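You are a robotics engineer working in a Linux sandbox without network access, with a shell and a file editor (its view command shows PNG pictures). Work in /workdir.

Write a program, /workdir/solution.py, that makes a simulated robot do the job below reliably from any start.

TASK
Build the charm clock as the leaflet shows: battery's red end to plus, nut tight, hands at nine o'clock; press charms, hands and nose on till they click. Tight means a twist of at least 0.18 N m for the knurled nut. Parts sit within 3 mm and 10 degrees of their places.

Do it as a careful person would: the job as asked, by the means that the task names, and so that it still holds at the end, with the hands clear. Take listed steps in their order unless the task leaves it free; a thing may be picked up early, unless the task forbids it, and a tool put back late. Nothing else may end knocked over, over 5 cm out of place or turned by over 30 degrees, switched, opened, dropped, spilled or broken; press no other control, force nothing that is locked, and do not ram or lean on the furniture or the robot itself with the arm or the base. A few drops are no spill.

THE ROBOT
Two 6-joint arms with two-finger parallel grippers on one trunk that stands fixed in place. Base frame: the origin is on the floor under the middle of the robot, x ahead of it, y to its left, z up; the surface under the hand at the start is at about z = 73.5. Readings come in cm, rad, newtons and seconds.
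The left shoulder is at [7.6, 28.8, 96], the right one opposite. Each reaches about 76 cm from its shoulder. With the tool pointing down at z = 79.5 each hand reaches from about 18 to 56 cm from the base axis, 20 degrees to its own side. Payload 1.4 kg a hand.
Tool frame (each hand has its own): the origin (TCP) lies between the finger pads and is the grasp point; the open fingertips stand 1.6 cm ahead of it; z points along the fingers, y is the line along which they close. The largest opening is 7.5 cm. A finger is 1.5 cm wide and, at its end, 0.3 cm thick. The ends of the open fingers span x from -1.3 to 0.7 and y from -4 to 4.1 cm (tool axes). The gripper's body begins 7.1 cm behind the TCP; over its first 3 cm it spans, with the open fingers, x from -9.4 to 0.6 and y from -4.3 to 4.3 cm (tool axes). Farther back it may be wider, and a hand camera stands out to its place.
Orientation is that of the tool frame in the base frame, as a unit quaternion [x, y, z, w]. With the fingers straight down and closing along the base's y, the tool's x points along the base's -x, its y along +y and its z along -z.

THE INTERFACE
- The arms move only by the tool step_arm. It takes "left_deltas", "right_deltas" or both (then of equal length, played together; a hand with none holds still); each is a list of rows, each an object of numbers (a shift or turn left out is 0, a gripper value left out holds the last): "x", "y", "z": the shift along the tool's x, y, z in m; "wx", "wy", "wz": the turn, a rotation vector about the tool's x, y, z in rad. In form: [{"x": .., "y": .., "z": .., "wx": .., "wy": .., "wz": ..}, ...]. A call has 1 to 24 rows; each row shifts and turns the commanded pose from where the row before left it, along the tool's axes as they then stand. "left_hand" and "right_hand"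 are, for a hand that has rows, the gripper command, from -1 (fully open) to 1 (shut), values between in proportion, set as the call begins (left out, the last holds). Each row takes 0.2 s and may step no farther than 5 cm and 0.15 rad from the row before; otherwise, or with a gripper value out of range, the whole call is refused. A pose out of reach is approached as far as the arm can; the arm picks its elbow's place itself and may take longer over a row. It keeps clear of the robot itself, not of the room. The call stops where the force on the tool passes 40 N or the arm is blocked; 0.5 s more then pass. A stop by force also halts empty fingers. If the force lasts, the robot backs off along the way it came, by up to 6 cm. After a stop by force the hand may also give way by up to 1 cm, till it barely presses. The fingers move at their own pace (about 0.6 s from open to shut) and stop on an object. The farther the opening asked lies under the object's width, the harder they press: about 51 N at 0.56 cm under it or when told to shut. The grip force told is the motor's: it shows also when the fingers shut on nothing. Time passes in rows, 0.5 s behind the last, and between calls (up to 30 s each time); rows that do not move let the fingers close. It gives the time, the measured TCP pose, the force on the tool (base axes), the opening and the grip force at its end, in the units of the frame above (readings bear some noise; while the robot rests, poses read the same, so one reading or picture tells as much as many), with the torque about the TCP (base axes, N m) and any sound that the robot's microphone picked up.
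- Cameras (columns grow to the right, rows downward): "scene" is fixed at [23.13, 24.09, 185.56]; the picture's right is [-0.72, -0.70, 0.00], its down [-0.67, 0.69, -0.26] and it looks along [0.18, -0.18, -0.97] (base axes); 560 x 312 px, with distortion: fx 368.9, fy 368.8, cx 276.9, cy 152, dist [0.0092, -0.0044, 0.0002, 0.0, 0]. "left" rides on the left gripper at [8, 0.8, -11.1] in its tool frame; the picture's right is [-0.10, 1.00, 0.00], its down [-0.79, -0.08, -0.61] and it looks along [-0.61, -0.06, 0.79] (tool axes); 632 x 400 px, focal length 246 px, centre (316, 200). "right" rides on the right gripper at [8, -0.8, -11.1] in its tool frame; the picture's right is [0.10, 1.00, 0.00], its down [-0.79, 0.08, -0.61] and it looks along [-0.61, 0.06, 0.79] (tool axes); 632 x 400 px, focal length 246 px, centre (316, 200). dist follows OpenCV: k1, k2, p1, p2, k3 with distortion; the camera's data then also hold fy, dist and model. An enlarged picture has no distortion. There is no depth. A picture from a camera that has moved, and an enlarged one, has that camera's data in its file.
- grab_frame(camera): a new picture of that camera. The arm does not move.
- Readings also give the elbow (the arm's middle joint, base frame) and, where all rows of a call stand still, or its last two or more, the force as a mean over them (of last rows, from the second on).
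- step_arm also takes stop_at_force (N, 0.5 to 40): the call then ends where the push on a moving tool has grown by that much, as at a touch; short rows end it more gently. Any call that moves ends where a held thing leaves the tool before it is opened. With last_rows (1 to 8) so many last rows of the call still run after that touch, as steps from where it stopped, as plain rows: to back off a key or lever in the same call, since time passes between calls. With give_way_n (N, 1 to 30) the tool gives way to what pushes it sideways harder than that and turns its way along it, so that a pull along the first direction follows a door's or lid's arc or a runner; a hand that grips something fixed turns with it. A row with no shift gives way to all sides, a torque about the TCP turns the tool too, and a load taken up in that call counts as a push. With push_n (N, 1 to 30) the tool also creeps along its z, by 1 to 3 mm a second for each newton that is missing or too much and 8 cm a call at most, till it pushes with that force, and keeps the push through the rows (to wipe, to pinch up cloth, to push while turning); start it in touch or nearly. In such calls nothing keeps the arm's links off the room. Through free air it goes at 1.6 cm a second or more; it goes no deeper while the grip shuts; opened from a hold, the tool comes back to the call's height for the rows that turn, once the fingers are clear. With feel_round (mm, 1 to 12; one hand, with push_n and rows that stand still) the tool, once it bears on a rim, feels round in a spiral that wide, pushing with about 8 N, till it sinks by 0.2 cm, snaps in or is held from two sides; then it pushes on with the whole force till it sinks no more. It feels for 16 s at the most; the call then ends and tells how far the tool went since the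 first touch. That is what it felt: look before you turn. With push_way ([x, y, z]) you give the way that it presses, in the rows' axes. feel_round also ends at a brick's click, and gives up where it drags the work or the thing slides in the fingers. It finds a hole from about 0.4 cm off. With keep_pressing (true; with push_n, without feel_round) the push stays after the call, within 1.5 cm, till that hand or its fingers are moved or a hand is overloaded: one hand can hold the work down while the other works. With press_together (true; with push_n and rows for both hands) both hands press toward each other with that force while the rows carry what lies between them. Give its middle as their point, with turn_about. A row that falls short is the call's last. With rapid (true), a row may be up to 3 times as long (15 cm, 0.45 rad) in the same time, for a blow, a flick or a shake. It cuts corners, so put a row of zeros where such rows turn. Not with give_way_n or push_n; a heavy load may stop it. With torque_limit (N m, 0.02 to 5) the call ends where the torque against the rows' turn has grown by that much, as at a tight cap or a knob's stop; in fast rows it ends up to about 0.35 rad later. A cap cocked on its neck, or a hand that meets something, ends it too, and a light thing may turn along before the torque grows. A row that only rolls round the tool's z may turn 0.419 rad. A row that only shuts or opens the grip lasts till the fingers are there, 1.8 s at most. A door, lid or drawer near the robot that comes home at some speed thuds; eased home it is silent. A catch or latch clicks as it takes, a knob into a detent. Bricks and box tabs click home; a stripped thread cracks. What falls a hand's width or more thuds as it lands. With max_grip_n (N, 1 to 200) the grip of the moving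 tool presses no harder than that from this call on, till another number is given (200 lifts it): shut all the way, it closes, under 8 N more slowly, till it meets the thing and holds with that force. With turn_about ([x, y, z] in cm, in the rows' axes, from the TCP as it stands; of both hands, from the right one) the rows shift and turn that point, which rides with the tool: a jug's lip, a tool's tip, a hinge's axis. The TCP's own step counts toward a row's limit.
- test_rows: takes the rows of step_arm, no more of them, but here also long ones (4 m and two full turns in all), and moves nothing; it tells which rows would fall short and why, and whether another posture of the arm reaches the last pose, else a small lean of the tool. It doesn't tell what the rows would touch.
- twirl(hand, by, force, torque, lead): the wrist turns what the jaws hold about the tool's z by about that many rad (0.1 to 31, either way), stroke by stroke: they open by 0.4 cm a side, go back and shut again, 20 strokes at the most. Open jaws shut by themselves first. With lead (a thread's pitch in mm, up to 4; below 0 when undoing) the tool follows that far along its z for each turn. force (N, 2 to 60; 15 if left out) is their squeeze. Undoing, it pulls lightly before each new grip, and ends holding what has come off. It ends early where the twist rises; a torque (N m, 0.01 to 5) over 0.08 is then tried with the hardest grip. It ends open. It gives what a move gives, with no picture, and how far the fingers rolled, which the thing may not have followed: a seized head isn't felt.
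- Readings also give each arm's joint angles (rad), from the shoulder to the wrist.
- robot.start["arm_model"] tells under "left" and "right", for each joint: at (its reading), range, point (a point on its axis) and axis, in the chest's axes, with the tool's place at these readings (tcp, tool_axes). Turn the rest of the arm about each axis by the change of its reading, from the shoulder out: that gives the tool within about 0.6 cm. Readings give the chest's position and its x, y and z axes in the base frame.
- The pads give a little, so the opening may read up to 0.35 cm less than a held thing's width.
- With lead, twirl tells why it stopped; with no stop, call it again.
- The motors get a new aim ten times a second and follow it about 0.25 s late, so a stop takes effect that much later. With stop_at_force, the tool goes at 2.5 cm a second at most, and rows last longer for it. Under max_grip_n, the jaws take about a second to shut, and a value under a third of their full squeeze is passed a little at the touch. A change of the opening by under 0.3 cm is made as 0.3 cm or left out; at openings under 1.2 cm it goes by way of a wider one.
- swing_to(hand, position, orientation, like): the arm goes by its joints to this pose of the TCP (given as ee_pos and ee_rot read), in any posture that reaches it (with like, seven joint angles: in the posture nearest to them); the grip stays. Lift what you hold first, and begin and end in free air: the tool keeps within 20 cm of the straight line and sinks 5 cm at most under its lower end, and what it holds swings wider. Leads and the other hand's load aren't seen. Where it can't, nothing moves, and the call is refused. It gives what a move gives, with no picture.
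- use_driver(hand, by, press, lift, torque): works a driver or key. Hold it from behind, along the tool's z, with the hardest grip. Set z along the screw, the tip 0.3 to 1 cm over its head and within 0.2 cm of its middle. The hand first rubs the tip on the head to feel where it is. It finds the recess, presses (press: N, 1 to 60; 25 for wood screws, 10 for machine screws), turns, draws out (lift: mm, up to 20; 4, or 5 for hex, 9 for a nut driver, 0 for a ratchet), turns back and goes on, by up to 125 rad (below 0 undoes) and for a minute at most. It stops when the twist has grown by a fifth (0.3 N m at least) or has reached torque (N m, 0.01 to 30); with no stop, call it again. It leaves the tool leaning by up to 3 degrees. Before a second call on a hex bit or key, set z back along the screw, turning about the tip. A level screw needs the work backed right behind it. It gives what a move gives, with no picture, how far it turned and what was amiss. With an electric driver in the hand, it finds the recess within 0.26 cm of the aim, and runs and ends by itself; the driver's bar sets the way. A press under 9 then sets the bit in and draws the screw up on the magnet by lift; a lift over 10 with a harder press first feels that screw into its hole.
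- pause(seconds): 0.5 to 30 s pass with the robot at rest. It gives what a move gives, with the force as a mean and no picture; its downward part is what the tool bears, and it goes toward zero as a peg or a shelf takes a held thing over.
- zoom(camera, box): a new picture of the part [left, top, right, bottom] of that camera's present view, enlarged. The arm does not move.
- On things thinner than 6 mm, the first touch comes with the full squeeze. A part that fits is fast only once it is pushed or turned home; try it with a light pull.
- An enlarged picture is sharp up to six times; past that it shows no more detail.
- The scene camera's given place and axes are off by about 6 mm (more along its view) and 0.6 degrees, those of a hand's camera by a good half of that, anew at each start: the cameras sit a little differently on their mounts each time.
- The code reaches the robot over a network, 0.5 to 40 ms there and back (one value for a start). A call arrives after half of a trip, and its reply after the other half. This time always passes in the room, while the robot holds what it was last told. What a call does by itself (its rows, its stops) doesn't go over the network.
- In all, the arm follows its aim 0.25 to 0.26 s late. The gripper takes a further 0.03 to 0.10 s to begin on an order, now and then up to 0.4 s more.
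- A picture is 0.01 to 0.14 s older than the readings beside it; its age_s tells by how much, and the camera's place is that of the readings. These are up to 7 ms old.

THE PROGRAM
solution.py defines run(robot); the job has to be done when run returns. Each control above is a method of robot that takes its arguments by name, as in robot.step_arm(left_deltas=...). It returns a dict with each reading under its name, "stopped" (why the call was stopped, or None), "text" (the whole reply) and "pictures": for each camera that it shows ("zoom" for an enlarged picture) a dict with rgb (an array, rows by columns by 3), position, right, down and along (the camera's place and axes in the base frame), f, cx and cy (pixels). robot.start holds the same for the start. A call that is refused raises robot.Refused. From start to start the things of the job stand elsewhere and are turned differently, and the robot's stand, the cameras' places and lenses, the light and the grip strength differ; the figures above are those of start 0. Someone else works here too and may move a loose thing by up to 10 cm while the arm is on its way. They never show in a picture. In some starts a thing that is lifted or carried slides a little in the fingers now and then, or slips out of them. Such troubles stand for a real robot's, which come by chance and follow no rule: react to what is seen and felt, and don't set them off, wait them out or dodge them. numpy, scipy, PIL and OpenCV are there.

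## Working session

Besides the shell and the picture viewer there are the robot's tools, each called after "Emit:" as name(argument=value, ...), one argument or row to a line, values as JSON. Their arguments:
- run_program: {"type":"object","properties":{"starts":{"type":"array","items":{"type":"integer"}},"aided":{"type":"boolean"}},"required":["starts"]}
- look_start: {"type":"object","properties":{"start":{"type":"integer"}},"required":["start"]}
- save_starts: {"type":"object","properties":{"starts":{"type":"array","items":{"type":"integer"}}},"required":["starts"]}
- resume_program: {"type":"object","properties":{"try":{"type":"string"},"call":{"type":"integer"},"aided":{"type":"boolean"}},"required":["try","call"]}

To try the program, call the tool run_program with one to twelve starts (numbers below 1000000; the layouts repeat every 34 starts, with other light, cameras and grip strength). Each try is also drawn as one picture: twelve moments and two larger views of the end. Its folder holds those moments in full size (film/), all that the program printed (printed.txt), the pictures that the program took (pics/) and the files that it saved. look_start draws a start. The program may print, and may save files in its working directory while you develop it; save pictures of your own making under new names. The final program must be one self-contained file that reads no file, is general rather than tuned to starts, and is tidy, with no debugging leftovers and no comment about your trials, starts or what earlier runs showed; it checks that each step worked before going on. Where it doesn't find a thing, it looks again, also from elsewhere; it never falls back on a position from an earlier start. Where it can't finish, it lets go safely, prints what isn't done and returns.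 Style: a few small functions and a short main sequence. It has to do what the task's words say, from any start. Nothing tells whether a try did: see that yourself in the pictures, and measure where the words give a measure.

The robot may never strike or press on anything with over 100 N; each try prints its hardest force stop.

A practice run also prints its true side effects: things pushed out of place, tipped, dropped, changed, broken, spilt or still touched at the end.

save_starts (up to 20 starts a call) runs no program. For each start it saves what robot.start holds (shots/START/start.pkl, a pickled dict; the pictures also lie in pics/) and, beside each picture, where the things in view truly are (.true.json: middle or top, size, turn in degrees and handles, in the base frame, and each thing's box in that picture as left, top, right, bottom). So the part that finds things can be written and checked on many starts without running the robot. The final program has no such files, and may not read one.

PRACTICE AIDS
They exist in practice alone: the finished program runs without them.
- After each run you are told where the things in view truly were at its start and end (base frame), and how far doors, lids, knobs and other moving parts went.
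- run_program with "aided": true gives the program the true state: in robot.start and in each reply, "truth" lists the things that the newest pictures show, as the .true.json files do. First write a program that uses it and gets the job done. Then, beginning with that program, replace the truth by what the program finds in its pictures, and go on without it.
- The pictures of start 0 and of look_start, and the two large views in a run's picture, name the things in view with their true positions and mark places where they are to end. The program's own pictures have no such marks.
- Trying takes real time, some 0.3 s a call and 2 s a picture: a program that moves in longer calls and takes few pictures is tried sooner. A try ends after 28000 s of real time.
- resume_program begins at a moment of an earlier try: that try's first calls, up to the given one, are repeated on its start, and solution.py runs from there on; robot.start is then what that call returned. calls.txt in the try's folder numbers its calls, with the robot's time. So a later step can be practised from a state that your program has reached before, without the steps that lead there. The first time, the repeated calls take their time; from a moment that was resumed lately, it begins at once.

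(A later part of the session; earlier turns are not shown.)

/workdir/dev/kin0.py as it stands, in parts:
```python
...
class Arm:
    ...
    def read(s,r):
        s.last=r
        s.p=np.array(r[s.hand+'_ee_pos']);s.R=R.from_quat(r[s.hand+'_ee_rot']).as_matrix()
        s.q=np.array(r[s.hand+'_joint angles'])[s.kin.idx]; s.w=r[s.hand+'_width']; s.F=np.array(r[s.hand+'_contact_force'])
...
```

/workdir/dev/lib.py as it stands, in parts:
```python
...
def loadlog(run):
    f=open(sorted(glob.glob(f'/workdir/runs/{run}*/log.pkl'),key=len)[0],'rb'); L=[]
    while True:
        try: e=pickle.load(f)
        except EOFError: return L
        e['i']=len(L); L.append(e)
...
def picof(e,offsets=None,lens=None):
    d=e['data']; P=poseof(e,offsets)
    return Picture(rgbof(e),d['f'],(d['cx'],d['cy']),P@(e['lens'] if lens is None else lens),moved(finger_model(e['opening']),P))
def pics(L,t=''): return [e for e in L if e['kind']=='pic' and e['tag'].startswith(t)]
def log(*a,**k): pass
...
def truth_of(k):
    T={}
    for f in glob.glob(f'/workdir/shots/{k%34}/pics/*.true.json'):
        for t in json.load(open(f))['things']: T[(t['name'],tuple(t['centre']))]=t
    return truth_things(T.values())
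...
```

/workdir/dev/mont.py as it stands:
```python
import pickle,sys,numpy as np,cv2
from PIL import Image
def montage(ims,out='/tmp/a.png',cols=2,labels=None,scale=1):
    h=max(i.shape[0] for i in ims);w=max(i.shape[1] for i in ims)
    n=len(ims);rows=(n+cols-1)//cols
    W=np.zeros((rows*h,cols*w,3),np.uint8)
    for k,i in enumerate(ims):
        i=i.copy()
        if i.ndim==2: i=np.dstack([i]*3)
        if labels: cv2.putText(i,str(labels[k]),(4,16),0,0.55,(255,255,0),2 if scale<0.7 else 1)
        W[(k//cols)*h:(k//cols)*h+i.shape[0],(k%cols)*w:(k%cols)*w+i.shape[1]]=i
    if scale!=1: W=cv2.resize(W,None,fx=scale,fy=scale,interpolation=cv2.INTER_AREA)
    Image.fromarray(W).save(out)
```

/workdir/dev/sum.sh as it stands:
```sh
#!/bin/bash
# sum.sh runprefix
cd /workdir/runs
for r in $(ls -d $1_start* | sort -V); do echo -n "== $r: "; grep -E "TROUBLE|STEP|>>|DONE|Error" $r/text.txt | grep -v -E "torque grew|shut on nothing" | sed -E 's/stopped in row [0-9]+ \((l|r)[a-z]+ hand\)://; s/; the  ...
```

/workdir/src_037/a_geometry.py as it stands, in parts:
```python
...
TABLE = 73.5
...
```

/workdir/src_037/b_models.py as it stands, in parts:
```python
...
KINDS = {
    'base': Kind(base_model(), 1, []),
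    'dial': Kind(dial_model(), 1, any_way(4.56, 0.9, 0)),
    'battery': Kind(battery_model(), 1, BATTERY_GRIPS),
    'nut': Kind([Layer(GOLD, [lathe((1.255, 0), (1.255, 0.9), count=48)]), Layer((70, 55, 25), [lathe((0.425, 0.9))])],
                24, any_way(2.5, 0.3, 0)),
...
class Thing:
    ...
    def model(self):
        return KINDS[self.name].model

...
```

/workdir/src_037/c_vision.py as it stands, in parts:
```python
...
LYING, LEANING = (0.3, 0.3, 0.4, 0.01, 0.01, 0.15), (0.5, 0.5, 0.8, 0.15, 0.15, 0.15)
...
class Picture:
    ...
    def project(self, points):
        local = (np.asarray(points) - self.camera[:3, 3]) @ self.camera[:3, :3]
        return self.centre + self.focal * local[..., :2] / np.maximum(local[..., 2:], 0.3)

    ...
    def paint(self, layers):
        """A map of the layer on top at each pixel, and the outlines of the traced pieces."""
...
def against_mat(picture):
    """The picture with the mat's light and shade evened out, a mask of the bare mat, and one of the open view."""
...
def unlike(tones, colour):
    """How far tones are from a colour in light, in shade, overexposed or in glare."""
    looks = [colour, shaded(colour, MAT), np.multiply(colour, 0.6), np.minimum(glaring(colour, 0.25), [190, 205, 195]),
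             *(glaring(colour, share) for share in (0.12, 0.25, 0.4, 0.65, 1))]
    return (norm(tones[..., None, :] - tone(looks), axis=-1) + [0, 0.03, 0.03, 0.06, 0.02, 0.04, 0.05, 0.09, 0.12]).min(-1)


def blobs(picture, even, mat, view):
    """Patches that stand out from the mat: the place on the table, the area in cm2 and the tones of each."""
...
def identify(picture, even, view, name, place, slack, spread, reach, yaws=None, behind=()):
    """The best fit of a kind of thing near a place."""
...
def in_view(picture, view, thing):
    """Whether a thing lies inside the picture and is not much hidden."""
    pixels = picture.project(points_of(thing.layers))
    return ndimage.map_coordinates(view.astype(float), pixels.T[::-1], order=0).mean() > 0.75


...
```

Emit:
run_program(
  starts=[9,11,16,34,39,46,36,38,42,52,53,51],
  aided=true,
)

```text
start 9: the program ran to its end; ended at 2610 s after 1486 calls; force stops 1, the hardest at 40 N; side effects: none; picture: runs/037_start9/film.png
truly, at the start (base frame, cm): bear face dial middle [40.7, 32.2, 74.3], turned -78.0 degrees; clock battery middle [65.5, 18.1, 74.2], turned -157.0 degrees; knurled nut middle [63.7, -1.2, 73.9], turned 28.0 degrees; red bear charm middle [41.6, -27.3, 74.0], turned -100.0 degrees; pink heart charm middle [31.5, 1.8, 74.0], turned -105.0 degrees; gold star charm middle [53.6, -18.7, 74.0], turned -83.0 degrees; yellow bear charm middle [51.5, -26.3, 74.0], turned -98.0 degrees; gold star charm middle [42.6, -34.1, 74.0], turned -34.0 degrees; pink heart charm middle [58.4, -23.6, 74.0], turned -112.0 degrees; blue bear charm middle [37.5, -4.7, 74.0], turned -79.0 degrees; pink heart charm middle [39.7, -11.8, 74.0], turned -66.0 degrees; gold star charm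 middle [34.9, -20.8, 74.0], turned 40.0 degrees; green bear charm middle [57.9, -12.6, 74.0], turned 177.0 degrees; gold star charm middle [62.7, -31.3, 74.0], turned 78.0 degrees; pink heart charm middle [47.7, -15.3, 74.0], turned -89.0 degrees; hour hand middle [65.1, -11.5, 73.9], turned 13.0 degrees
truly, at the end (base frame, cm): bear face dial middle [52.0, 7.2, 77.4], turned -95.0 degrees; clock battery middle [46.4, 7.6, 75.5], turned -95.0 degrees; knurled nut middle [52.0, 7.1, 78.7], turned 95.0 degrees; red bear charm middle [60.4, 6.5, 77.7], turned -94.0 degrees; pink heart charm middle [59.4, 10.8, 77.8], turned -95.0 degrees; gold star charm middle [56.9, 14.0, 77.8], turned -95.0 degrees; yellow bear charm middle [51.4, -1.1, 77.8], turned -95.0 degrees; gold star charm middle [47.3, 0.5, 77.8], turned -22.0 degrees; pink heart charm middle [45.1, 11.9, 77.8], turned -95.0 degrees; blue bear charm middle [43.8, 7.9, 77.8], turned -95.0 degrees; pink heart charm middle [58.8, 2.5, 77.8], turned -94.0 degrees; gold star charm middle [55.6, -0.1, 78.0], turned 47.0 degrees; green bear charm middle [52.8, 15.5, 77.8], turned -94.0 degrees; gold star charm middle [48.6, 14.7, 77.8], turned -94.0 degrees; pink heart charm middle [44.4, 3.7, 77.8], turned -95.0 degrees; hour hand middle [52.2, 8.9, 79.8], turned -95.0 degrees
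DONE

start 11: the program ran to its end; ended at 1986 s after 1127 calls; force stops 0; side effects: none; picture: runs/037_start11/film.png
truly, at the start (base frame, cm): bear face dial middle [49.2, 32.1, 74.3], turned -13.0 degrees; clock battery middle [46.0, 14.7, 74.2], turned 90.0 degrees; knurled nut middle [62.7, -1.4, 73.9], turned -101.0 degrees; red bear charm middle [55.0, -23.5, 74.0], turned -115.0 degrees; pink heart charm middle [31.5, -9.5, 74.0], turned -108.0 degrees; gold star charm middle [52.6, -15.2, 74.0], turned 112.0 degrees; yellow bear charm middle [37.8, -36.3, 74.0], turned -114.0 degrees; gold star charm middle [48.6, -25.6, 74.0], turned -6.0 degrees; pink heart charm middle [38.9, -30.8, 74.0], turned -79.0 degrees; blue bear charm middle [29.3, -18.1, 74.0], turned -150.0 degrees; pink heart charm middle [40.5, -22.4, 74.0], turned -98.0 degrees; gold star charm middle [18.4, -15.6, 74.0], turned -124.0 degrees; green bear charm middle [60.1, -13.3, 74.0], turned -93.0 degrees; gold star charm middle [45.5, -45.2, 74.0], turned 112.0 degrees; pink heart charm middle [43.3, -15.9, 74.0], turned -78.0 degrees; hour hand middle [65.8, -18.8, 73.9], turned -76.0 degrees
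truly, at the end (base frame, cm): bear face dial middle [45.6, 0.0, 77.4], turned -89.0 degrees; clock battery middle [40.0, -0.1, 75.5], turned -89.0 degrees; knurled nut middle [45.6, -0.1, 78.7], turned 50.0 degrees; red bear charm middle [54.0, 0.1, 77.8], turned -89.0 degrees; pink heart charm middle [52.7, 4.2, 77.8], turned -89.0 degrees; gold star charm middle [49.7, 7.1, 77.8], turned -162.0 degrees; yellow bear charm middle [45.8, -8.3, 77.8], turned -88.0 degrees; gold star charm middle [49.7, -7.1, 77.8], turned 54.0 degrees; pink heart charm middle [38.4, -4.3, 77.8], turned -89.0 degrees; blue bear charm middle [37.4, -0.1, 77.8], turned -90.0 degrees; pink heart charm middle [38.3, 4.0, 77.8], turned -90.0 degrees; gold star charm middle [41.4, 7.0, 77.8], turned -161.0 degrees; green bear charm middle [45.6, 8.3, 77.8], turned -89.0 degrees; gold star charm middle [41.4, -7.2, 77.8], turned 55.0 degrees; pink heart charm middle [52.7, -4.1, 77.8], turned -89.0 degrees; hour hand middle [45.6, 1.7, 79.8], turned -89.0 degrees
DONE

start 16: the program ran to its end; ended at 1960 s after 1055 calls; force stops 0; side effects: none; picture: runs/037_start16/film.png
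truly, at the start (base frame, cm): bear face dial middle [32.4, 37.7, 74.3], turned 89.0 degrees; clock battery middle [55.9, 26.4, 74.2], turned -109.0 degrees; knurled nut middle [63.5, -1.0, 73.9], turned -119.0 degrees; red bear charm middle [29.6, -10.3, 74.0], turned 101.0 degrees; pink heart charm middle [32.1, 3.7, 74.0], turned -102.0 degrees; gold star charm middle [50.7, -10.1, 74.0], turned 43.0 degrees; yellow bear charm middle [29.0, -20.3, 74.0], turned 91.0 degrees; gold star charm middle [36.4, -25.8, 74.0], turned 116.0 degrees; pink heart charm middle [51.0, -17.8, 74.0], turned -93.0 degrees; blue bear charm middle [37.7, -10.5, 74.0], turned 79.0 degrees; pink heart charm middle [45.0, -15.7, 74.0], turned -93.0 degrees; gold star charm middle [39.7, -16.8, 74.0], turned 21.0 degrees; green bear charm middle [49.9, -3.3, 74.0], turned -94.0 degrees; gold star charm middle [51.6, -32.8, 74.0], turned 177.0 degrees; pink heart charm middle [44.0, -8.9, 74.0], turned -113.0 degrees; hour hand middle [64.8, -9.9, 73.9], turned -93.0 degrees
truly, at the end (base frame, cm): bear face dial middle [45.5, 10.2, 77.4], turned -93.0 degrees; clock battery middle [39.8, 10.4, 75.5], turned -92.0 degrees; knurled nut middle [45.4, 10.1, 78.7], turned -140.0 degrees; red bear charm middle [53.8, 9.8, 77.8], turned -94.0 degrees; pink heart charm middle [52.7, 14.0, 77.8], turned -94.0 degrees; gold star charm middle [50.1, 17.1, 77.8], turned -93.0 degrees; yellow bear charm middle [45.1, 1.9, 77.8], turned -92.0 degrees; gold star charm middle [41.8, 17.6, 77.8], turned -93.0 degrees; pink heart charm middle [38.0, 6.4, 77.8], turned -93.0 degrees; blue bear charm middle [37.2, 10.6, 77.8], turned -94.0 degrees; pink heart charm middle [38.4, 14.7, 77.8],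 turned -94.0 degrees; gold star charm middle [49.1, 2.9, 77.8], turned 51.0 degrees; green bear charm middle [45.9, 18.5, 77.8], turned -92.0 degrees; gold star charm middle [41.1, 3.2, 77.8], turned -93.0 degrees; pink heart charm middle [52.3, 5.7, 77.8], turned -93.0 degrees; hour hand middle [45.5, 11.9, 79.8], turned -93.0 degrees
DONE

start 34: the program ran to its end; ended at 1746 s after 969 calls; force stops 0; side effects: none; picture: runs/037_start34/film.png
truly, at the start (base frame, cm): bear face dial middle [50.0, 30.9, 74.3], turned 17.0 degrees; clock battery middle [59.3, 7.2, 74.2], turned 167.0 degrees; knurled nut middle [61.0, -7.0, 73.9], turned -95.0 degrees; red bear charm middle [37.0, -28.5, 74.0], turned -106.0 degrees; pink heart charm middle [31.0, -3.9, 74.0], turned -55.0 degrees; gold star charm middle [63.7, -17.3, 74.0], turned -113.0 degrees; yellow bear charm middle [44.7, -45.6, 74.0], turned 15.0 degrees; gold star charm middle [31.7, -35.4, 74.0], turned -55.0 degrees; pink heart charm middle [47.1, -29.4, 74.0], turned -62.0 degrees; blue bear charm middle [27.3, -14.8, 74.0], turned -23.0 degrees; pink heart charm middle [41.0, -21.0, 74.0], turned -95.0 degrees; gold star charm middle [31.2, -29.7, 74.0], turned 100.0 degrees; green bear charm middle [50.9, -13.5, 74.0], turned -71.0 degrees; gold star charm middle [53.3, -36.4, 74.0], turned -90.0 degrees; pink heart charm middle [42.0, -13.2, 74.0], turned -116.0 degrees; hour hand middle [47.1, -21.0, 73.9], turned -83.0 degrees
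truly, at the end (base frame, cm): bear face dial middle [45.5, 0.0, 77.4], turned -92.0 degrees; knurled nut middle [45.4, 0.0, 78.7], turned -174.0 degrees; red bear charm middle [53.8, -0.3, 77.8], turned -92.0 degrees; pink heart charm middle [52.7, 3.9, 77.8], turned -92.0 degrees; gold star charm middle [41.7, 7.3, 77.8], turned -91.0 degrees; yellow bear charm middle [45.3, -8.3, 77.8], turned -92.0 degrees; gold star charm middle [41.2, -7.1, 77.8], turned -90.0 degrees; pink heart charm middle [38.1, -4.0, 77.8], turned -92.0 degrees; blue bear charm middle [37.2, 0.2, 77.8], turned -92.0 degrees; pink heart charm middle [52.5, -4.4, 77.8], turned -92.0 degrees; gold star charm middle [49.4, -7.2, 77.8], turned -20.0 degrees; green bear charm middle [45.8, 8.3, 77.8], turned -91.0 degrees; gold star charm middle [50.0, 7.0, 77.8], turned -91.0 degrees; pink heart charm middle [38.3, 4.3, 77.8], turned -92.0 degrees; hour hand middle [45.5, 1.7, 79.8], turned -92.0 degrees; minute hand middle [48.2, -0.1, 80.8], turned -92.0 degrees
DONE

start 39: the program ran to its end; ended at 2933 s after 1786 calls; force stops 0; side effects: none; picture: runs/037_start39/film.png
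truly, at the start (base frame, cm): bear face dial middle [44.0, 30.6, 74.3], turned 159.0 degrees; clock battery middle [69.5, 20.6, 74.2], turned 121.0 degrees; knurled nut middle [64.4, 6.7, 73.9], turned 28.0 degrees; red bear charm middle [38.7, -12.3, 74.0], turned -77.0 degrees; pink heart charm middle [45.3, -12.7, 74.0], turned -82.0 degrees; gold star charm middle [54.7, -19.0, 74.0], turned -149.0 degrees; yellow bear charm middle [56.4, -41.7, 74.0], turned 11.0 degrees; gold star charm middle [37.1, -29.8, 74.0], turned -123.0 degrees; pink heart charm middle [49.0, -22.3, 74.0], turned -74.0 degrees; blue bear charm middle [32.7, -10.4, 74.0], turned -104.0 degrees; pink heart charm middle [41.5, -18.8, 74.0], turned -95.0 degrees; gold star charm middle [37.4, -24.5, 74.0], turned -72.0 degrees; green bear charm middle [54.6, -9.5, 74.0], turned -9.0 degrees; gold star charm middle [41.1, -35.2, 74.0], turned 153.0 degrees; pink heart charm middle [49.8, -13.0, 74.0], turned -95.0 degrees; hour hand middle [63.9, -11.8, 73.9], turned 64.0 degrees
truly, at the end (base frame, cm): bear face dial middle [50.6, 5.0, 77.4], turned -91.0 degrees; knurled nut middle [50.6, 5.0, 78.7], turned -143.0 degrees; red bear charm middle [59.0, 4.9, 77.8], turned -90.0 degrees; pink heart charm middle [57.8, 9.1, 77.8], turned -90.0 degrees; gold star charm middle [55.0, 12.1, 77.8], turned -91.0 degrees; yellow bear charm middle [50.6, -3.3, 77.8], turned -90.0 degrees; gold star charm middle [46.2, -2.2, 77.8], turned 126.0 degrees; pink heart charm middle [43.3, 0.9, 77.8], turned -90.0 degrees; blue bear charm middle [42.4, 5.1, 77.8], turned -91.0 degrees; pink heart charm middle [43.4, 9.2, 77.8], turned -91.0 degrees; gold star charm middle [59.2, -2.6, 74.0],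 turned -148.0 degrees; green bear charm middle [50.8, 13.3, 77.8], turned -91.0 degrees; gold star charm middle [54.8, -2.2, 77.8], turned -91.0 degrees; pink heart charm middle [57.7, 0.8, 77.8], turned -89.0 degrees; hour hand middle [63.9, -11.8, 73.9], turned 64.0 degrees; minute hand middle [65.5, -25.6, 73.9], turned 20.0 degrees
<run_path>.Trouble: no star is to be seen

start 46: the program ran to its end; ended at 1966 s after 1098 calls; force stops 0; side effects: none; picture: runs/037_start46/film.png
truly, at the start (base frame, cm): bear face dial middle [33.5, 38.1, 74.3], turned 72.0 degrees; clock battery middle [61.6, 11.9, 74.2], turned 165.0 degrees; knurled nut middle [55.0, 23.4, 73.9], turned -32.0 degrees; red bear charm middle [43.0, -21.4, 74.0], turned -107.0 degrees; pink heart charm middle [51.0, -4.8, 74.0], turned -113.0 degrees; gold star charm middle [53.9, -11.0, 74.0], turned -6.0 degrees; yellow bear charm middle [36.5, -32.8, 74.0], turned 49.0 degrees; gold star charm middle [38.6, -27.0, 74.0], turned 163.0 degrees; pink heart charm middle [54.6, -22.9, 74.0], turned -87.0 degrees; blue bear charm middle [26.1, 0.2, 74.0], turned -129.0 degrees; pink heart charm middle [56.0, -2.8, 74.0], turned -90.0 degrees; gold star charm middle [35.8, -19.6, 74.0], turned 10.0 degrees; green bear charm middle [62.3, 1.6, 74.0], turned -117.0 degrees; gold star charm middle [57.3, -38.2, 74.0], turned 29.0 degrees; pink heart charm middle [40.2, -6.2, 74.0], turned -122.0 degrees; hour hand middle [62.3, -8.3, 73.9], turned 105.0 degrees
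truly, at the end (base frame, cm): bear face dial middle [45.7, 9.9, 77.4], turned -93.0 degrees; clock battery middle [40.0, 10.1, 75.4], turned -93.0 degrees; knurled nut middle [45.6, 9.9, 78.7], turned -142.0 degrees; red bear charm middle [54.0, 9.5, 77.8], turned -92.0 degrees; pink heart charm middle [52.5, 5.4, 77.8], turned -92.0 degrees; gold star charm middle [41.7, 17.3, 77.8], turned 123.0 degrees; yellow bear charm middle [45.3, 1.6, 77.8], turned -94.0 degrees; gold star charm middle [41.3, 3.0, 77.8], turned -93.0 degrees; pink heart charm middle [38.2, 6.2, 77.8], turned -93.0 degrees; blue bear charm middle [37.4, 10.4, 77.8], turned -93.0 degrees; pink heart charm middle [38.6, 14.5, 77.8], turned -93.0 degrees; gold star charm middle [50.2, 17.0, 77.8], turned -21.0 degrees; green bear charm middle [46.1, 18.2, 77.8], turned -93.0 degrees; gold star charm middle [49.3, 2.5, 77.8], turned 123.0 degrees; pink heart charm middle [53.0, 13.7, 77.8], turned -93.0 degrees; hour hand middle [45.7, 11.6, 79.8], turned -93.0 degrees
DONE

start 36: the program ran to its end; ended at 2197 s after 1262 calls; force stops 0; side effects: none; picture: runs/037_start36/film.png
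truly, at the start (base frame, cm): bear face dial middle [37.5, 33.0, 74.3], turned 82.0 degrees; clock battery middle [60.6, 19.0, 74.2], turned -11.0 degrees; knurled nut middle [64.6, -6.8, 73.9], turned -180.0 degrees; red bear charm middle [41.1, -27.7, 74.0], turned 65.0 degrees; pink heart charm middle [30.1, -0.5, 74.0], turned -112.0 degrees; gold star charm middle [45.1, -21.8, 74.0], turned 161.0 degrees; yellow bear charm middle [35.8, -40.2, 74.0], turned 141.0 degrees; gold star charm middle [42.0, -38.7, 74.0], turned 84.0 degrees; pink heart charm middle [55.1, -26.3, 74.0], turned -85.0 degrees; blue bear charm middle [33.2, -11.7, 74.0], turned 18.0 degrees; pink heart charm middle [38.9, -20.2, 74.0], turned -99.0 degrees; gold star charm middle [28.9, -25.9, 74.0], turned 68.0 degrees; green bear charm middle [52.7, -12.2, 74.0], turned -88.0 degrees; gold star charm middle [51.8, -36.5, 74.0], turned -98.0 degrees; pink heart charm middle [38.5, -9.2, 74.0], turned -123.0 degrees; hour hand middle [52.4, -21.5, 73.9], turned 176.0 degrees
truly, at the end (base frame, cm): bear face dial middle [45.8, 4.9, 77.4], turned -92.0 degrees; clock battery middle [40.2, 5.0, 75.4], turned -91.0 degrees; knurled nut middle [45.8, 4.9, 78.7], turned 59.0 degrees; red bear charm middle [54.2, 4.7, 77.8], turned -92.0 degrees; pink heart charm middle [52.8, 0.6, 77.8], turned -90.0 degrees; gold star charm middle [41.8, 12.2, 77.8], turned 124.0 degrees; yellow bear charm middle [45.6, -3.4, 77.8], turned -91.0 degrees; gold star charm middle [50.1, 11.9, 77.8], turned 125.0 degrees; pink heart charm middle [38.7, 9.3, 77.8], turned -92.0 degrees; blue bear charm middle [37.6, 5.2, 77.8], turned -92.0 degrees; pink heart charm middle [38.4, 1.0, 77.8], turned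 -92.0 degrees; gold star charm middle [41.3, -2.2, 77.8], turned 124.0 degrees; green bear charm middle [46.2, 13.2, 77.8], turned -92.0 degrees; gold star charm middle [49.8, -2.3, 77.8], turned -20.0 degrees; pink heart charm middle [53.1, 8.9, 77.8], turned -92.0 degrees; hour hand middle [45.9, 6.6, 79.8], turned -92.0 degrees
DONE

start 38: the program ran to its end; ended at 1774 s after 970 calls; force stops 0; side effects: none; picture: runs/037_start38/film.png
truly, at the start (base frame, cm): bear face dial middle [43.1, 31.2, 74.3], turned -33.0 degrees; clock battery middle [64.2, 29.3, 74.2], turned 135.0 degrees; knurled nut middle [63.8, 7.7, 73.9], turned -104.0 degrees; red bear charm middle [28.8, -12.3, 74.0], turned 109.0 degrees; pink heart charm middle [33.9, -9.0, 74.0], turned -85.0 degrees; gold star charm middle [40.7, -10.8, 74.0], turned 8.0 degrees; yellow bear charm middle [29.6, -32.2, 74.0], turned 60.0 degrees; gold star charm middle [35.9, -33.5, 74.0], turned 118.0 degrees; pink heart charm middle [49.3, -28.0, 74.0], turned -123.0 degrees; blue bear charm middle [39.7, -21.0, 74.0], turned -71.0 degrees; pink heart charm middle [47.5, -20.0, 74.0], turned -104.0 degrees; gold star charm middle [43.4, -27.5, 74.0], turned 79.0 degrees; green bear charm middle [53.9, -12.3, 74.0], turned -74.0 degrees; gold star charm middle [53.0, -21.2, 74.0], turned -78.0 degrees; pink heart charm middle [31.2, 1.5, 74.0], turned -74.0 degrees; hour hand middle [48.3, -6.8, 73.9], turned 176.0 degrees
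truly, at the end (base frame, cm): bear face dial middle [45.9, 4.7, 77.4], turned -90.0 degrees; clock battery middle [40.3, 4.8, 75.4], turned -90.0 degrees; knurled nut middle [45.9, 4.7, 78.7], turned 148.0 degrees; red bear charm middle [54.3, 4.7, 77.8], turned -91.0 degrees; pink heart charm middle [53.0, 8.8, 77.8], turned -90.0 degrees; gold star charm middle [50.1, 12.0, 77.8], turned -19.0 degrees; yellow bear charm middle [45.9, -3.6, 77.8], turned -90.0 degrees; gold star charm middle [41.8, 11.8, 77.8], turned -162.0 degrees; pink heart charm middle [38.7, 8.9, 77.8], turned -90.0 degrees; blue bear charm middle [37.7, 4.8, 77.8], turned -90.0 degrees; pink heart charm middle [38.6, 0.6, 77.8], turned -90.0 degrees; gold star charm middle [49.9, -2.6, 77.8], turned 126.0 degrees; green bear charm middle [46.0, 13.0, 77.8], turned -90.0 degrees; gold star charm middle [41.6, -2.5, 77.8], turned 125.0 degrees; pink heart charm middle [53.0, 0.5, 77.8], turned -91.0 degrees; hour hand middle [45.9, 6.5, 79.8], turned -90.0 degrees
DONE

start 42: the program ran to its end; ended at 2653 s after 1349 calls; force stops 0; side effects: none; picture: runs/037_start42/film.png
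truly, at the start (base frame, cm): bear face dial middle [42.0, 31.5, 74.3], turned 39.0 degrees; clock battery middle [61.0, 8.4, 74.2], turned 150.0 degrees; knurled nut middle [67.6, -6.3, 73.9], turned -16.0 degrees; red bear charm middle [45.7, -28.1, 74.0], turned 5.0 degrees; pink heart charm middle [51.8, -16.5, 74.0], turned -54.0 degrees; gold star charm middle [52.3, -27.3, 74.0], turned 81.0 degrees; yellow bear charm middle [30.5, -35.7, 74.0], turned 135.0 degrees; gold star charm middle [41.3, -37.9, 74.0], turned -64.0 degrees; pink heart charm middle [59.3, -27.8, 74.0], turned -116.0 degrees; blue bear charm middle [31.0, -22.6, 74.0], turned -107.0 degrees; pink heart charm middle [39.8, -17.8, 74.0], turned -116.0 degrees; gold star charm middle [40.8, -27.0, 74.0], turned -101.0 degrees; green bear charm middle [61.0, -3.8, 74.0], turned -42.0 degrees; gold star charm middle [57.0, -35.7, 74.0], turned -61.0 degrees; pink heart charm middle [46.5, -13.5, 74.0], turned -78.0 degrees; hour hand middle [62.4, -12.9, 73.9], turned 164.0 degrees
truly, at the end (base frame, cm): bear face dial middle [46.1, -0.2, 77.4], turned -91.0 degrees; clock battery middle [40.4, 0.0, 75.5], turned -91.0 degrees; knurled nut middle [46.0, -0.2, 78.7], turned -143.0 degrees; red bear charm middle [45.7, -28.1, 74.0], turned 5.0 degrees; pink heart charm middle [51.8, -16.5, 74.0], turned -54.0 degrees; gold star charm middle [52.3, -27.3, 74.0], turned 81.0 degrees; yellow bear charm middle [30.5, -35.7, 74.0], turned 135.0 degrees; gold star charm middle [41.3, -37.9, 74.0], turned -64.0 degrees; pink heart charm middle [59.3, -27.8, 74.0], turned -116.0 degrees; blue bear charm middle [37.8, 0.0, 77.8], turned -92.0 degrees; pink heart charm middle [39.8, -17.8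, 74.0], turned -116.0 degrees; gold star charm middle [40.8, -27.0, 74.0], turned -101.0 degrees; green bear charm middle [46.3, 8.1, 77.8], turned -91.0 degrees; gold star charm middle [57.0, -35.7, 74.0], turned -61.0 degrees; pink heart charm middle [46.5, -13.5, 74.0], turned -78.0 degrees; hour hand middle [62.4, -12.9, 73.9], turned 164.0 degrees
<run_path>.Trouble: no yellow bear is to be seen

start 52: the program ran to its end; ended at 1813 s after 1015 calls; force stops 0; side effects: none; picture: runs/037_start52/film.png
truly, at the start (base frame, cm): bear face dial middle [53.6, 29.9, 74.3], turned -112.0 degrees; clock battery middle [61.2, 6.6, 74.2], turned -43.0 degrees; knurled nut middle [62.8, 1.0, 73.9], turned 4.0 degrees; red bear charm middle [38.5, -22.4, 74.0], turned -105.0 degrees; pink heart charm middle [31.5, -7.6, 74.0], turned -56.0 degrees; gold star charm middle [51.4, -20.1, 74.0], turned -106.0 degrees; yellow bear charm middle [24.4, -18.4, 74.0], turned 27.0 degrees; gold star charm middle [27.3, -29.2, 74.0], turned 134.0 degrees; pink heart charm middle [44.0, -29.7, 74.0], turned -83.0 degrees; blue bear charm middle [30.5, -19.8, 74.0], turned -90.0 degrees; pink heart charm middle [35.8, -14.5, 74.0], turned -124.0 degrees; gold star charm middle [35.1, -32.5, 74.0], turned -64.0 degrees; green bear charm middle [51.3, -14.6, 74.0], turned -88.0 degrees; gold star charm middle [42.1, -40.2, 74.0], turned 64.0 degrees; pink heart charm middle [41.4, -14.7, 74.0], turned -97.0 degrees; hour hand middle [63.6, -4.6, 73.9], turned -9.0 degrees
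truly, at the end (base frame, cm): bear face dial middle [45.7, -0.2, 77.4], turned -90.0 degrees; knurled nut middle [45.7, -0.2, 78.7], turned 61.0 degrees; red bear charm middle [54.1, -0.2, 77.8], turned -91.0 degrees; pink heart charm middle [52.8, -4.3, 77.8], turned -90.0 degrees; gold star charm middle [50.0, 7.0, 77.8], turned -90.0 degrees; yellow bear charm middle [45.8, -8.5, 77.8], turned -90.0 degrees; gold star charm middle [41.6, 6.9, 77.8], turned -162.0 degrees; pink heart charm middle [38.4, 4.0, 77.8], turned -90.0 degrees; blue bear charm middle [37.5, -0.2, 77.8], turned -90.0 degrees; pink heart charm middle [52.8, 4.0, 77.8], turned -89.0 degrees; gold star charm middle [41.7, -7.4, 77.8], turned -90.0 degrees; green bear charm middle [45.8, 8.1, 77.8], turned -90.0 degrees; gold star charm middle [49.7, -7.4, 77.8], turned 126.0 degrees; pink heart charm middle [38.4, -4.3, 77.8], turned -91.0 degrees; hour hand middle [45.7, 1.6, 79.8], turned -90.0 degrees; minute hand middle [48.4, -0.2, 80.8], turned -90.0 degrees
DONE

start 53: the program ran to its end; ended at 2074 s after 1144 calls; force stops 0; side effects: none; picture: runs/037_start53/film.png
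truly, at the start (base frame, cm): bear face dial middle [41.7, 34.9, 74.3], turned -96.0 degrees; clock battery middle [65.7, 16.2, 74.2], turned -153.0 degrees; knurled nut middle [58.9, 8.5, 73.9], turned -142.0 degrees; red bear charm middle [32.2, -7.3, 74.0], turned 77.0 degrees; pink heart charm middle [32.7, 2.6, 74.0], turned -67.0 degrees; gold star charm middle [62.2, -0.1, 74.0], turned -127.0 degrees; yellow bear charm middle [25.9, -20.4, 74.0], turned -37.0 degrees; gold star charm middle [39.4, -29.8, 74.0], turned -90.0 degrees; pink heart charm middle [61.6, -14.1, 74.0], turned -113.0 degrees; blue bear charm middle [39.9, -14.1, 74.0], turned 96.0 degrees; pink heart charm middle [45.8, -15.2, 74.0], turned -108.0 degrees; gold star charm middle [42.5, -8.9, 74.0], turned -95.0 degrees; green bear charm middle [51.6, -3.6, 74.0], turned -100.0 degrees; gold star charm middle [53.2, -18.7, 74.0], turned 104.0 degrees; pink heart charm middle [37.5, -3.5, 74.0], turned -93.0 degrees; hour hand middle [56.6, -8.1, 73.9], turned 175.0 degrees
truly, at the end (base frame, cm): bear face dial middle [45.6, 9.9, 77.4], turned -91.0 degrees; clock battery middle [40.0, 10.0, 75.4], turned -91.0 degrees; knurled nut middle [45.6, 9.9, 78.7], turned 108.0 degrees; red bear charm middle [53.9, 9.8, 77.8], turned -91.0 degrees; pink heart charm middle [52.6, 5.7, 77.8], turned -91.0 degrees; gold star charm middle [41.6, 17.1, 77.8], turned -163.0 degrees; yellow bear charm middle [45.5, 1.6, 77.8], turned -91.0 degrees; gold star charm middle [41.3, 3.0, 77.8], turned -19.0 degrees; pink heart charm middle [38.4, 14.2, 77.8], turned -91.0 degrees; blue bear charm middle [37.4, 10.1, 77.8], turned -91.0 degrees; pink heart charm middle [38.2, 5.9, 77.8], turned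 -91.0 degrees; gold star charm middle [49.9, 16.9, 77.8], turned -162.0 degrees; green bear charm middle [45.8, 18.2, 77.8], turned -91.0 degrees; gold star charm middle [49.6, 2.6, 77.8], turned -164.0 degrees; pink heart charm middle [52.7, 14.0, 77.8], turned -91.0 degrees; hour hand middle [45.6, 11.6, 79.8], turned -91.0 degrees
DONE

start 51: the program ran to its end; ended at 2700 s after 1516 calls; force stops 0; side effects: none; picture: runs/037_start51/film.png
truly, at the start (base frame, cm): bear face dial middle [45.0, 33.2, 74.3], turned -39.0 degrees; clock battery middle [66.5, 14.5, 74.2], turned 98.0 degrees; knurled nut middle [65.3, 3.5, 73.9], turned -5.0 degrees; red bear charm middle [48.9, -28.9, 74.0], turned -73.0 degrees; pink heart charm middle [44.9, -14.9, 74.0], turned -68.0 degrees; gold star charm middle [55.8, -17.6, 74.0], turned -63.0 degrees; yellow bear charm middle [31.2, -39.4, 74.0], turned -36.0 degrees; gold star charm middle [35.2, -33.9, 74.0], turned -170.0 degrees; pink heart charm middle [44.0, -24.2, 74.0], turned -72.0 degrees; blue bear charm middle [34.4, -10.4, 74.0], turned -47.0 degrees; pink heart charm middle [59.6, -8.9, 74.0], turned -68.0 degrees; gold star charm middle [49.2, -20.3, 74.0], turned -164.0 degrees; green bear charm middle [65.2, -6.5, 74.0], turned 160.0 degrees; gold star charm middle [55.0, -30.6, 74.0], turned 73.0 degrees; pink heart charm middle [51.3, -12.4, 74.0], turned -115.0 degrees; hour hand middle [66.4, -15.5, 73.9], turned 70.0 degrees
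truly, at the end (base frame, cm): bear face dial middle [50.5, 5.2, 77.4], turned -89.0 degrees; clock battery middle [44.9, 5.1, 75.4], turned -90.0 degrees; knurled nut middle [50.5, 5.2, 78.7], turned 88.0 degrees; red bear charm middle [58.8, 5.3, 77.8], turned -89.0 degrees; pink heart charm middle [57.6, 1.1, 77.8], turned -89.0 degrees; gold star charm middle [54.7, -1.8, 77.8], turned -18.0 degrees; yellow bear charm middle [50.6, -3.1, 77.8], turned -90.0 degrees; gold star charm middle [46.3, 12.3, 77.8], turned -90.0 degrees; pink heart charm middle [43.2, 0.9, 77.8], turned -90.0 degrees; blue bear charm middle [42.2, 5.1, 77.8], turned -89.0 degrees; pink heart charm middle [43.1, 9.2, 77.8], turned -90.0 degrees; gold star charm middle [54.4, 12.3, 77.8], turned 127.0 degrees; green bear charm middle [50.4, 13.5, 77.8], turned -89.0 degrees; gold star charm middle [46.4, -2.2, 77.8], turned -161.0 degrees; pink heart charm middle [57.5, 9.4, 77.8], turned -90.0 degrees; hour hand middle [50.4, 6.9, 79.8], turned -89.0 degrees
DONE
```

```bash
cd /workdir; dev/sum.sh 037 | cut -c1-1100; grep -n -E "LOOSE" runs/037_start42/text.txt | cut -c1-300
```

```text
== 037_start9: [104]bat [154]dia [196]nut {[478] >> the force on the tool passed its limit at 40 N } [630]gre [682]blu [724]yel [751]red [812]hea [855]hea [903]hea [931]hea [967]sta {[1064] TROUBLE the star does not go on} {[1085] >> the held thing left the tool} [1118]sta [1163]sta [1194]sta [1281]hou [1340]min [1395]nos {[1395] TROUBLE the nose is out of reach} {[1485] DONE} 
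== 037_start11: [124]bat [160]dia [206]nut [401]gre [457]blu [485]yel [522]red [547]hea [602]hea [641]hea [682]hea [713]sta [785]sta [814]sta [855]sta {[868] >> right hand out of reach, approached as far as the a} {[876] >> right hand out of reach, approached as far as the a} {[878] >> right hand out of reach, approached as far as the a} {[892] >> right hand out of reach, approached as far as the a} {[894] >> right hand out of reach, approached as far as the a} {[911] >> right hand out of reach, approached as far as the a} [972]hou [1022]min [1080]nos {[1125] DONE} 
== 037_start16: [87]bat [115]dia [151]nut [372]gre [422]blu [481]yel [524]red [582]hea [617]hea [645]hea [673]hea [719]sta [797]sta [824]sta [864]sta [910]hou [962]min [1027]nos {[1053] DONE} 
== 037_start34: [84]bat [139]dia {[149] >> the held thing left the tool} [191]nut [390]gre [436]blu [475]yel [534]red [569]hea [594]hea [620]hea [661]hea [705]sta [732]sta [760]sta [798]sta [860]hou [888]min [940]nos {[967] DONE} 
== 037_start36: [90]bat [132]dia [163]nut [382]gre [434]blu [486]yel [513]red [645]hea [673]hea [713]hea [794]hea [834]sta [893]sta [941]sta [968]sta [1020]hou [1093]min [1145]nos {[1261] DONE} 
== 037_start38: [113]bat [160]dia [187]nut [400]gre [453]blu [485]yel [552]red [580]hea [607]hea [635]hea [680]hea [718]sta [754]sta [782]sta [835]sta [862]hou [893]min [941]nos {[968] DONE} 
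== 037_start39: [129]bat [178]dia [215]nut {[226] >> the held thing left the tool} [427]gre [476]blu [514]yel [558]red [585]hea [631]hea [679]hea [714]hea [748]sta {[848] TROUBLE the star does not go on} [891]sta {[903] >> the held thing left the tool} [948]sta [981]sta {[1077] TROUBLE no star is to be seen} {[1178] TROUBLE no star is to be seen} {[1279] TROUBLE no star is to be seen} {[1380] TROUBLE no star is to be seen} {[1481] TROUBLE no star is to be seen} {[1582] TROUBLE no star is to be seen} {[1683] TROUBLE no star is to be seen} {[1784] TROUBLE no star is to be seen} 
== 037_start42: [102]bat [153]dia [182]nut [425]gre [505]blu [552]yel {[648] TROUBLE no yellow bear is to be seen} {[748] TROUBLE no yellow bear is to be seen} {[848] TROUBLE no yellow bear is to be seen} {[948] TROUBLE no yellow bear is to be seen} {[1048] TROUBLE no yellow bear is to be seen} {[1148] TROUBLE no yellow bear is to be seen} {[1248] TROUBLE no yellow bear is to be seen} {[1348] TROUBLE no yellow bear is to be seen} 
== 037_start46: [83]bat [133]dia [200]nut [395]gre [451]blu [476]yel [523]red [567]hea [597]hea [652]hea [679]hea [725]sta [804]sta [854]sta [881]sta [946]hou [995]min [1056]nos {[1096] DONE} 
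== 037_start51: {[124] >> the arm was blocked (hand on something outside)} {[145] >> the arm was blocked} [155]bat [216]dia [254]nut [464]gre [556]blu [595]yel [627]red {[665] >> the arm was blocked} [671]hea {[864] TROUBLE the heart does not go on} {[948] TROUBLE the heart has slid too deep between the finger} {[980] >> the arm was blocked} [986]hea [1063]hea [1095]hea [1168]sta [1216]sta [1267]sta [1333]sta [1379]hou [1437]min [1490]nos {[1515] DONE} 
== 037_start52: [86]bat [134]dia [183]nut [385]gre [443]blu [470]yel [497]red [523]hea [565]hea [626]hea [652]hea [686]sta [752]sta [789]sta [824]sta [853]hou [920]min [986]nos {[1013] DONE} 
== 037_start53: [99]bat [156]dia [184]nut [387]gre [453]blu [527]yel [571]red [618]hea [646]hea [675]hea {[704] TROUBLE the heart has slid too deep between the finger} [742]hea [821]sta [856]sta [913]sta [939]sta [994]hou [1052]min [1107]nos {[1142] DONE} 
40:[82] LOOSE ['battery', 'blue bear', 'dial', 'green bear', 'heart', 'heart', 'heart', 'heart', 'hour hand', 'minute hand', 'nose', 'nut', 'red bear', 'star', 'star', 'star', 'star']
```

```bash
cd /workdir; cat > dev/r11.py <<'EOF'
exec(open('/workdir/dev/lib.py').read())
run=sys.argv[1]; P=np.array([float(x) for x in sys.argv[2].split(',')]); name=sys.argv[3]; lo,hi=map(int,sys.argv[4].split(','))
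L=loadlog(run); ims=[]
for e in pics(L):
    if e['tag'] in('tile','around','onclock') and lo<=e['call']<=hi:
        pic=picof(e); u=pic.project(P)
        if (u>15).all() and (u<pic.size-15).all():
            even,mat,view=against_mat(pic)
            bl=[(p,a,np.mean(unlike(t,KINDS[name].model[0].colour)<0.3)) for p,a,t in blobs(pic,even,mat,view) if norm(p[:2]-P[:2])<3]
            t=identify(pic,even,view,name,np.r_[P[:2],TABLE],0.8,LYING,0.2)
            print(e['call'],e['tag'],u,bl,round(t.share,2),round(t.likeness,2),in_view(pic,view,t), pic.rgb[int(u[1]),int(u[0])], even[int(u[1]),int(u[0])])
            x,y=u.astype(int); pad=lambda im:np.pad(im,((60,60),(60,60),(0,0)))[y:y+120,x:x+120]
            ims.append(np.vstack([pad(pic.rgb),pad(np.clip(even,0,255).astype(np.uint8)),pad(np.dstack([mat*255]*3).astype(np.uint8))]))
im=np.hstack(ims[:8]); cv2.imwrite('/tmp/a.png',cv2.resize(im,None,fx=1.5,fy=1.5)[...,::-1])
EOF
python dev/r11.py 037_start42 30.5,-35.7,74.3 'yellow bear' 0,760 | cut -c1-220
```

```text
76 tile [480.56 216.39] [(array([ 30.65, -35.51,  73.5 ]), np.float64(11.915968562503348), np.float64(0.567978184651344))] 0.41 0.11 True [173 208 221] [155.25 195.8  222.16]
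77 tile [164.56 216.39] [(array([ 30.68, -35.47,  73.5 ]), np.float64(11.45125136465071), np.float64(0.554158215010142))] 0.46 0.08 True [197 230 237] [166.63 202.88 223.17]
511 around [136.13  55.77] [(array([ 30.77, -35.71,  73.5 ]), np.float64(14.230180561311032), np.float64(0.6113060428849902))] 0.48 0.14 True [247 255 247] [228.1  258.11 268.08]
558 tile [500.83 209.31] [(array([ 30.69, -35.46,  73.5 ]), np.float64(10.028700214791169), np.float64(0.5422181652213601)), (array([ 30.66, -37.03,  73.5 ]), np.float64(0.5652018951494875), np.float64(0.5725806451612904
559 tile [184.83 209.31] [(array([ 30.73, -35.61,  73.5 ]), np.float64(11.062521947467241), np.float64(0.5714285714285714))] 0.48 0.07 True [215 242 249] [171.74 203.8  224.2 ]
584 tile [324.06 104.56] [(array([ 30.57, -35.32,  73.5 ]), np.float64(12.131493644261367), np.float64(0.5512901195720579)), (array([ 30.36, -36.71,  73.5 ]), np.float64(0.19302100657073543), np.float64(0.423076923076923
597 tile [349.24 237.76] [(array([ 31.37, -35.5 ,  73.5 ]), np.float64(4.306431996923578), np.float64(0.7444196428571429)), (array([ 30.54, -36.83,  73.5 ]), np.float64(1.028331918446174), np.float64(0.5138888888888888))
598 tile [ 33.24 237.76] [(array([ 31.34, -35.92,  73.5 ]), np.float64(7.296566992924737), np.float64(0.8282694848084544))] 0.0 0.0 True [190 224 224] [168.57 203.25 208.78]
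613 tile [ 86.84 247.17] [(array([ 31.71, -34.99,  73.5 ]), np.float64(7.263397640016917), np.float64(0.827247191011236))] 0.0 0.0 True [224 227 186] [184.22 203.43 170.46]
658 tile [484.43 209.76] [(array([ 30.61, -35.35,  73.5 ]), np.float64(10.072527296412943), np.float64(0.519895059029296)), (array([ 30.66, -37.02,  73.5 ]), np.float64(0.6506645574354388), np.float64(0.5436241610738255)
659 tile [168.43 209.76] [(array([ 30.68, -35.54,  73.5 ]), np.float64(11.93285755743154), np.float64(0.5736978204654599))] 0.5 0.11 True [174 212 219] [166.69 208.17 227.93]
697 tile [323.9  236.38] [(array([ 30.92, -35.71,  73.5 ]), np.float64(4.034938051653082), np.float64(0.5815850815850816)), (array([ 30.83, -35.59,  73.5 ]), np.float64(0.13137981412107702), np.float64(0.1428571428571428
713 tile [ 17.98 281.75] [(array([ 31.49, -34.98,  73.5 ]), np.float64(7.6863975718548465), np.float64(0.9055967633175994)), (array([ 30.81, -36.07,  73.5 ]), np.float64(0.19752258256240782), np.float64(0.526315789473684
758 tile [446.97 210.93] [(array([ 30.68, -35.52,  73.5 ]), np.float64(12.118004721238828), np.float64(0.5665680473372781))] 0.44 0.12 True [243 255 255] [205.46 234.43 249.96]
759 tile [130.97 210.93] [(array([ 30.71, -35.54,  73.5 ]), np.float64(12.226325209330312), np.float64(0.5719002201027146))] 0.47 0.13 True [239 255 248] [208.86 241.   249.18]
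```

View /tmp/a.png

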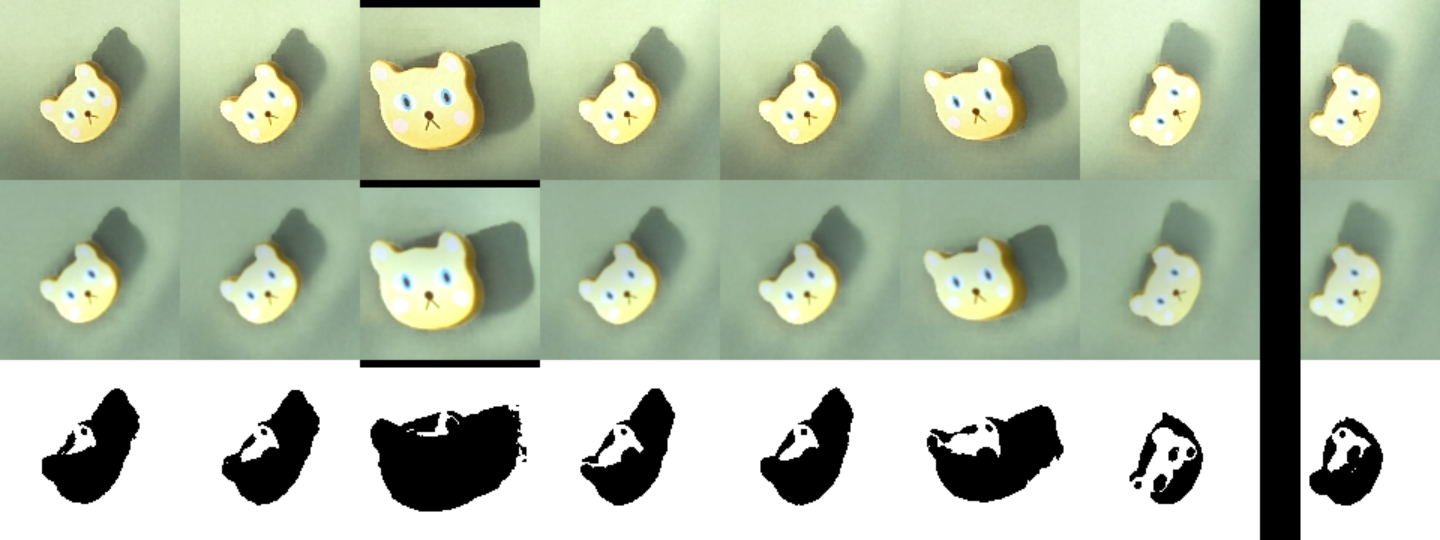

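```bash
cd /workdir; ls runs | sed 's/_start.*//' | sort | uniq -c | tail -12; du -sh runs; cat > dev/r12.py <<'EOF'
exec(open('/workdir/dev/lib.py').read())
import os
name=sys.argv[1]; out=[]
for run in sorted(glob.glob('/workdir/runs/03[5-7]_start*')):
    run=os.path.basename(run); k=int(run.split('start')[1])
    if not os.path.exists(f'/workdir/runs/{run}/log.pkl'): continue
    T=[t for t in truth_of(k) if t.name==name]
    if not T: continue
    L=loadlog(run); n=0
    for e in pics(L,'tile'):
        if e['call']>130: break
        pic=picof(e); u=pic.project(T[0].middle)
        if (u>45).all() and (u<pic.size-45).all() and pic.paint(pic.screens)[0][int(u[1]),int(u[0])]<0:
            out.append((run,e,T[0]))
pickle.dump(out,open(f'/tmp/{name}.pkl','wb')); print(len(out))
EOF
python dev/r12.py 'yellow bear'
```

```text
      1 026
      1 027
      4 028
     12 029
      1 030
      8 031
     12 032
      1 033
      4 034
      1 035
     12 036
     12 037
15G	runs
59
```

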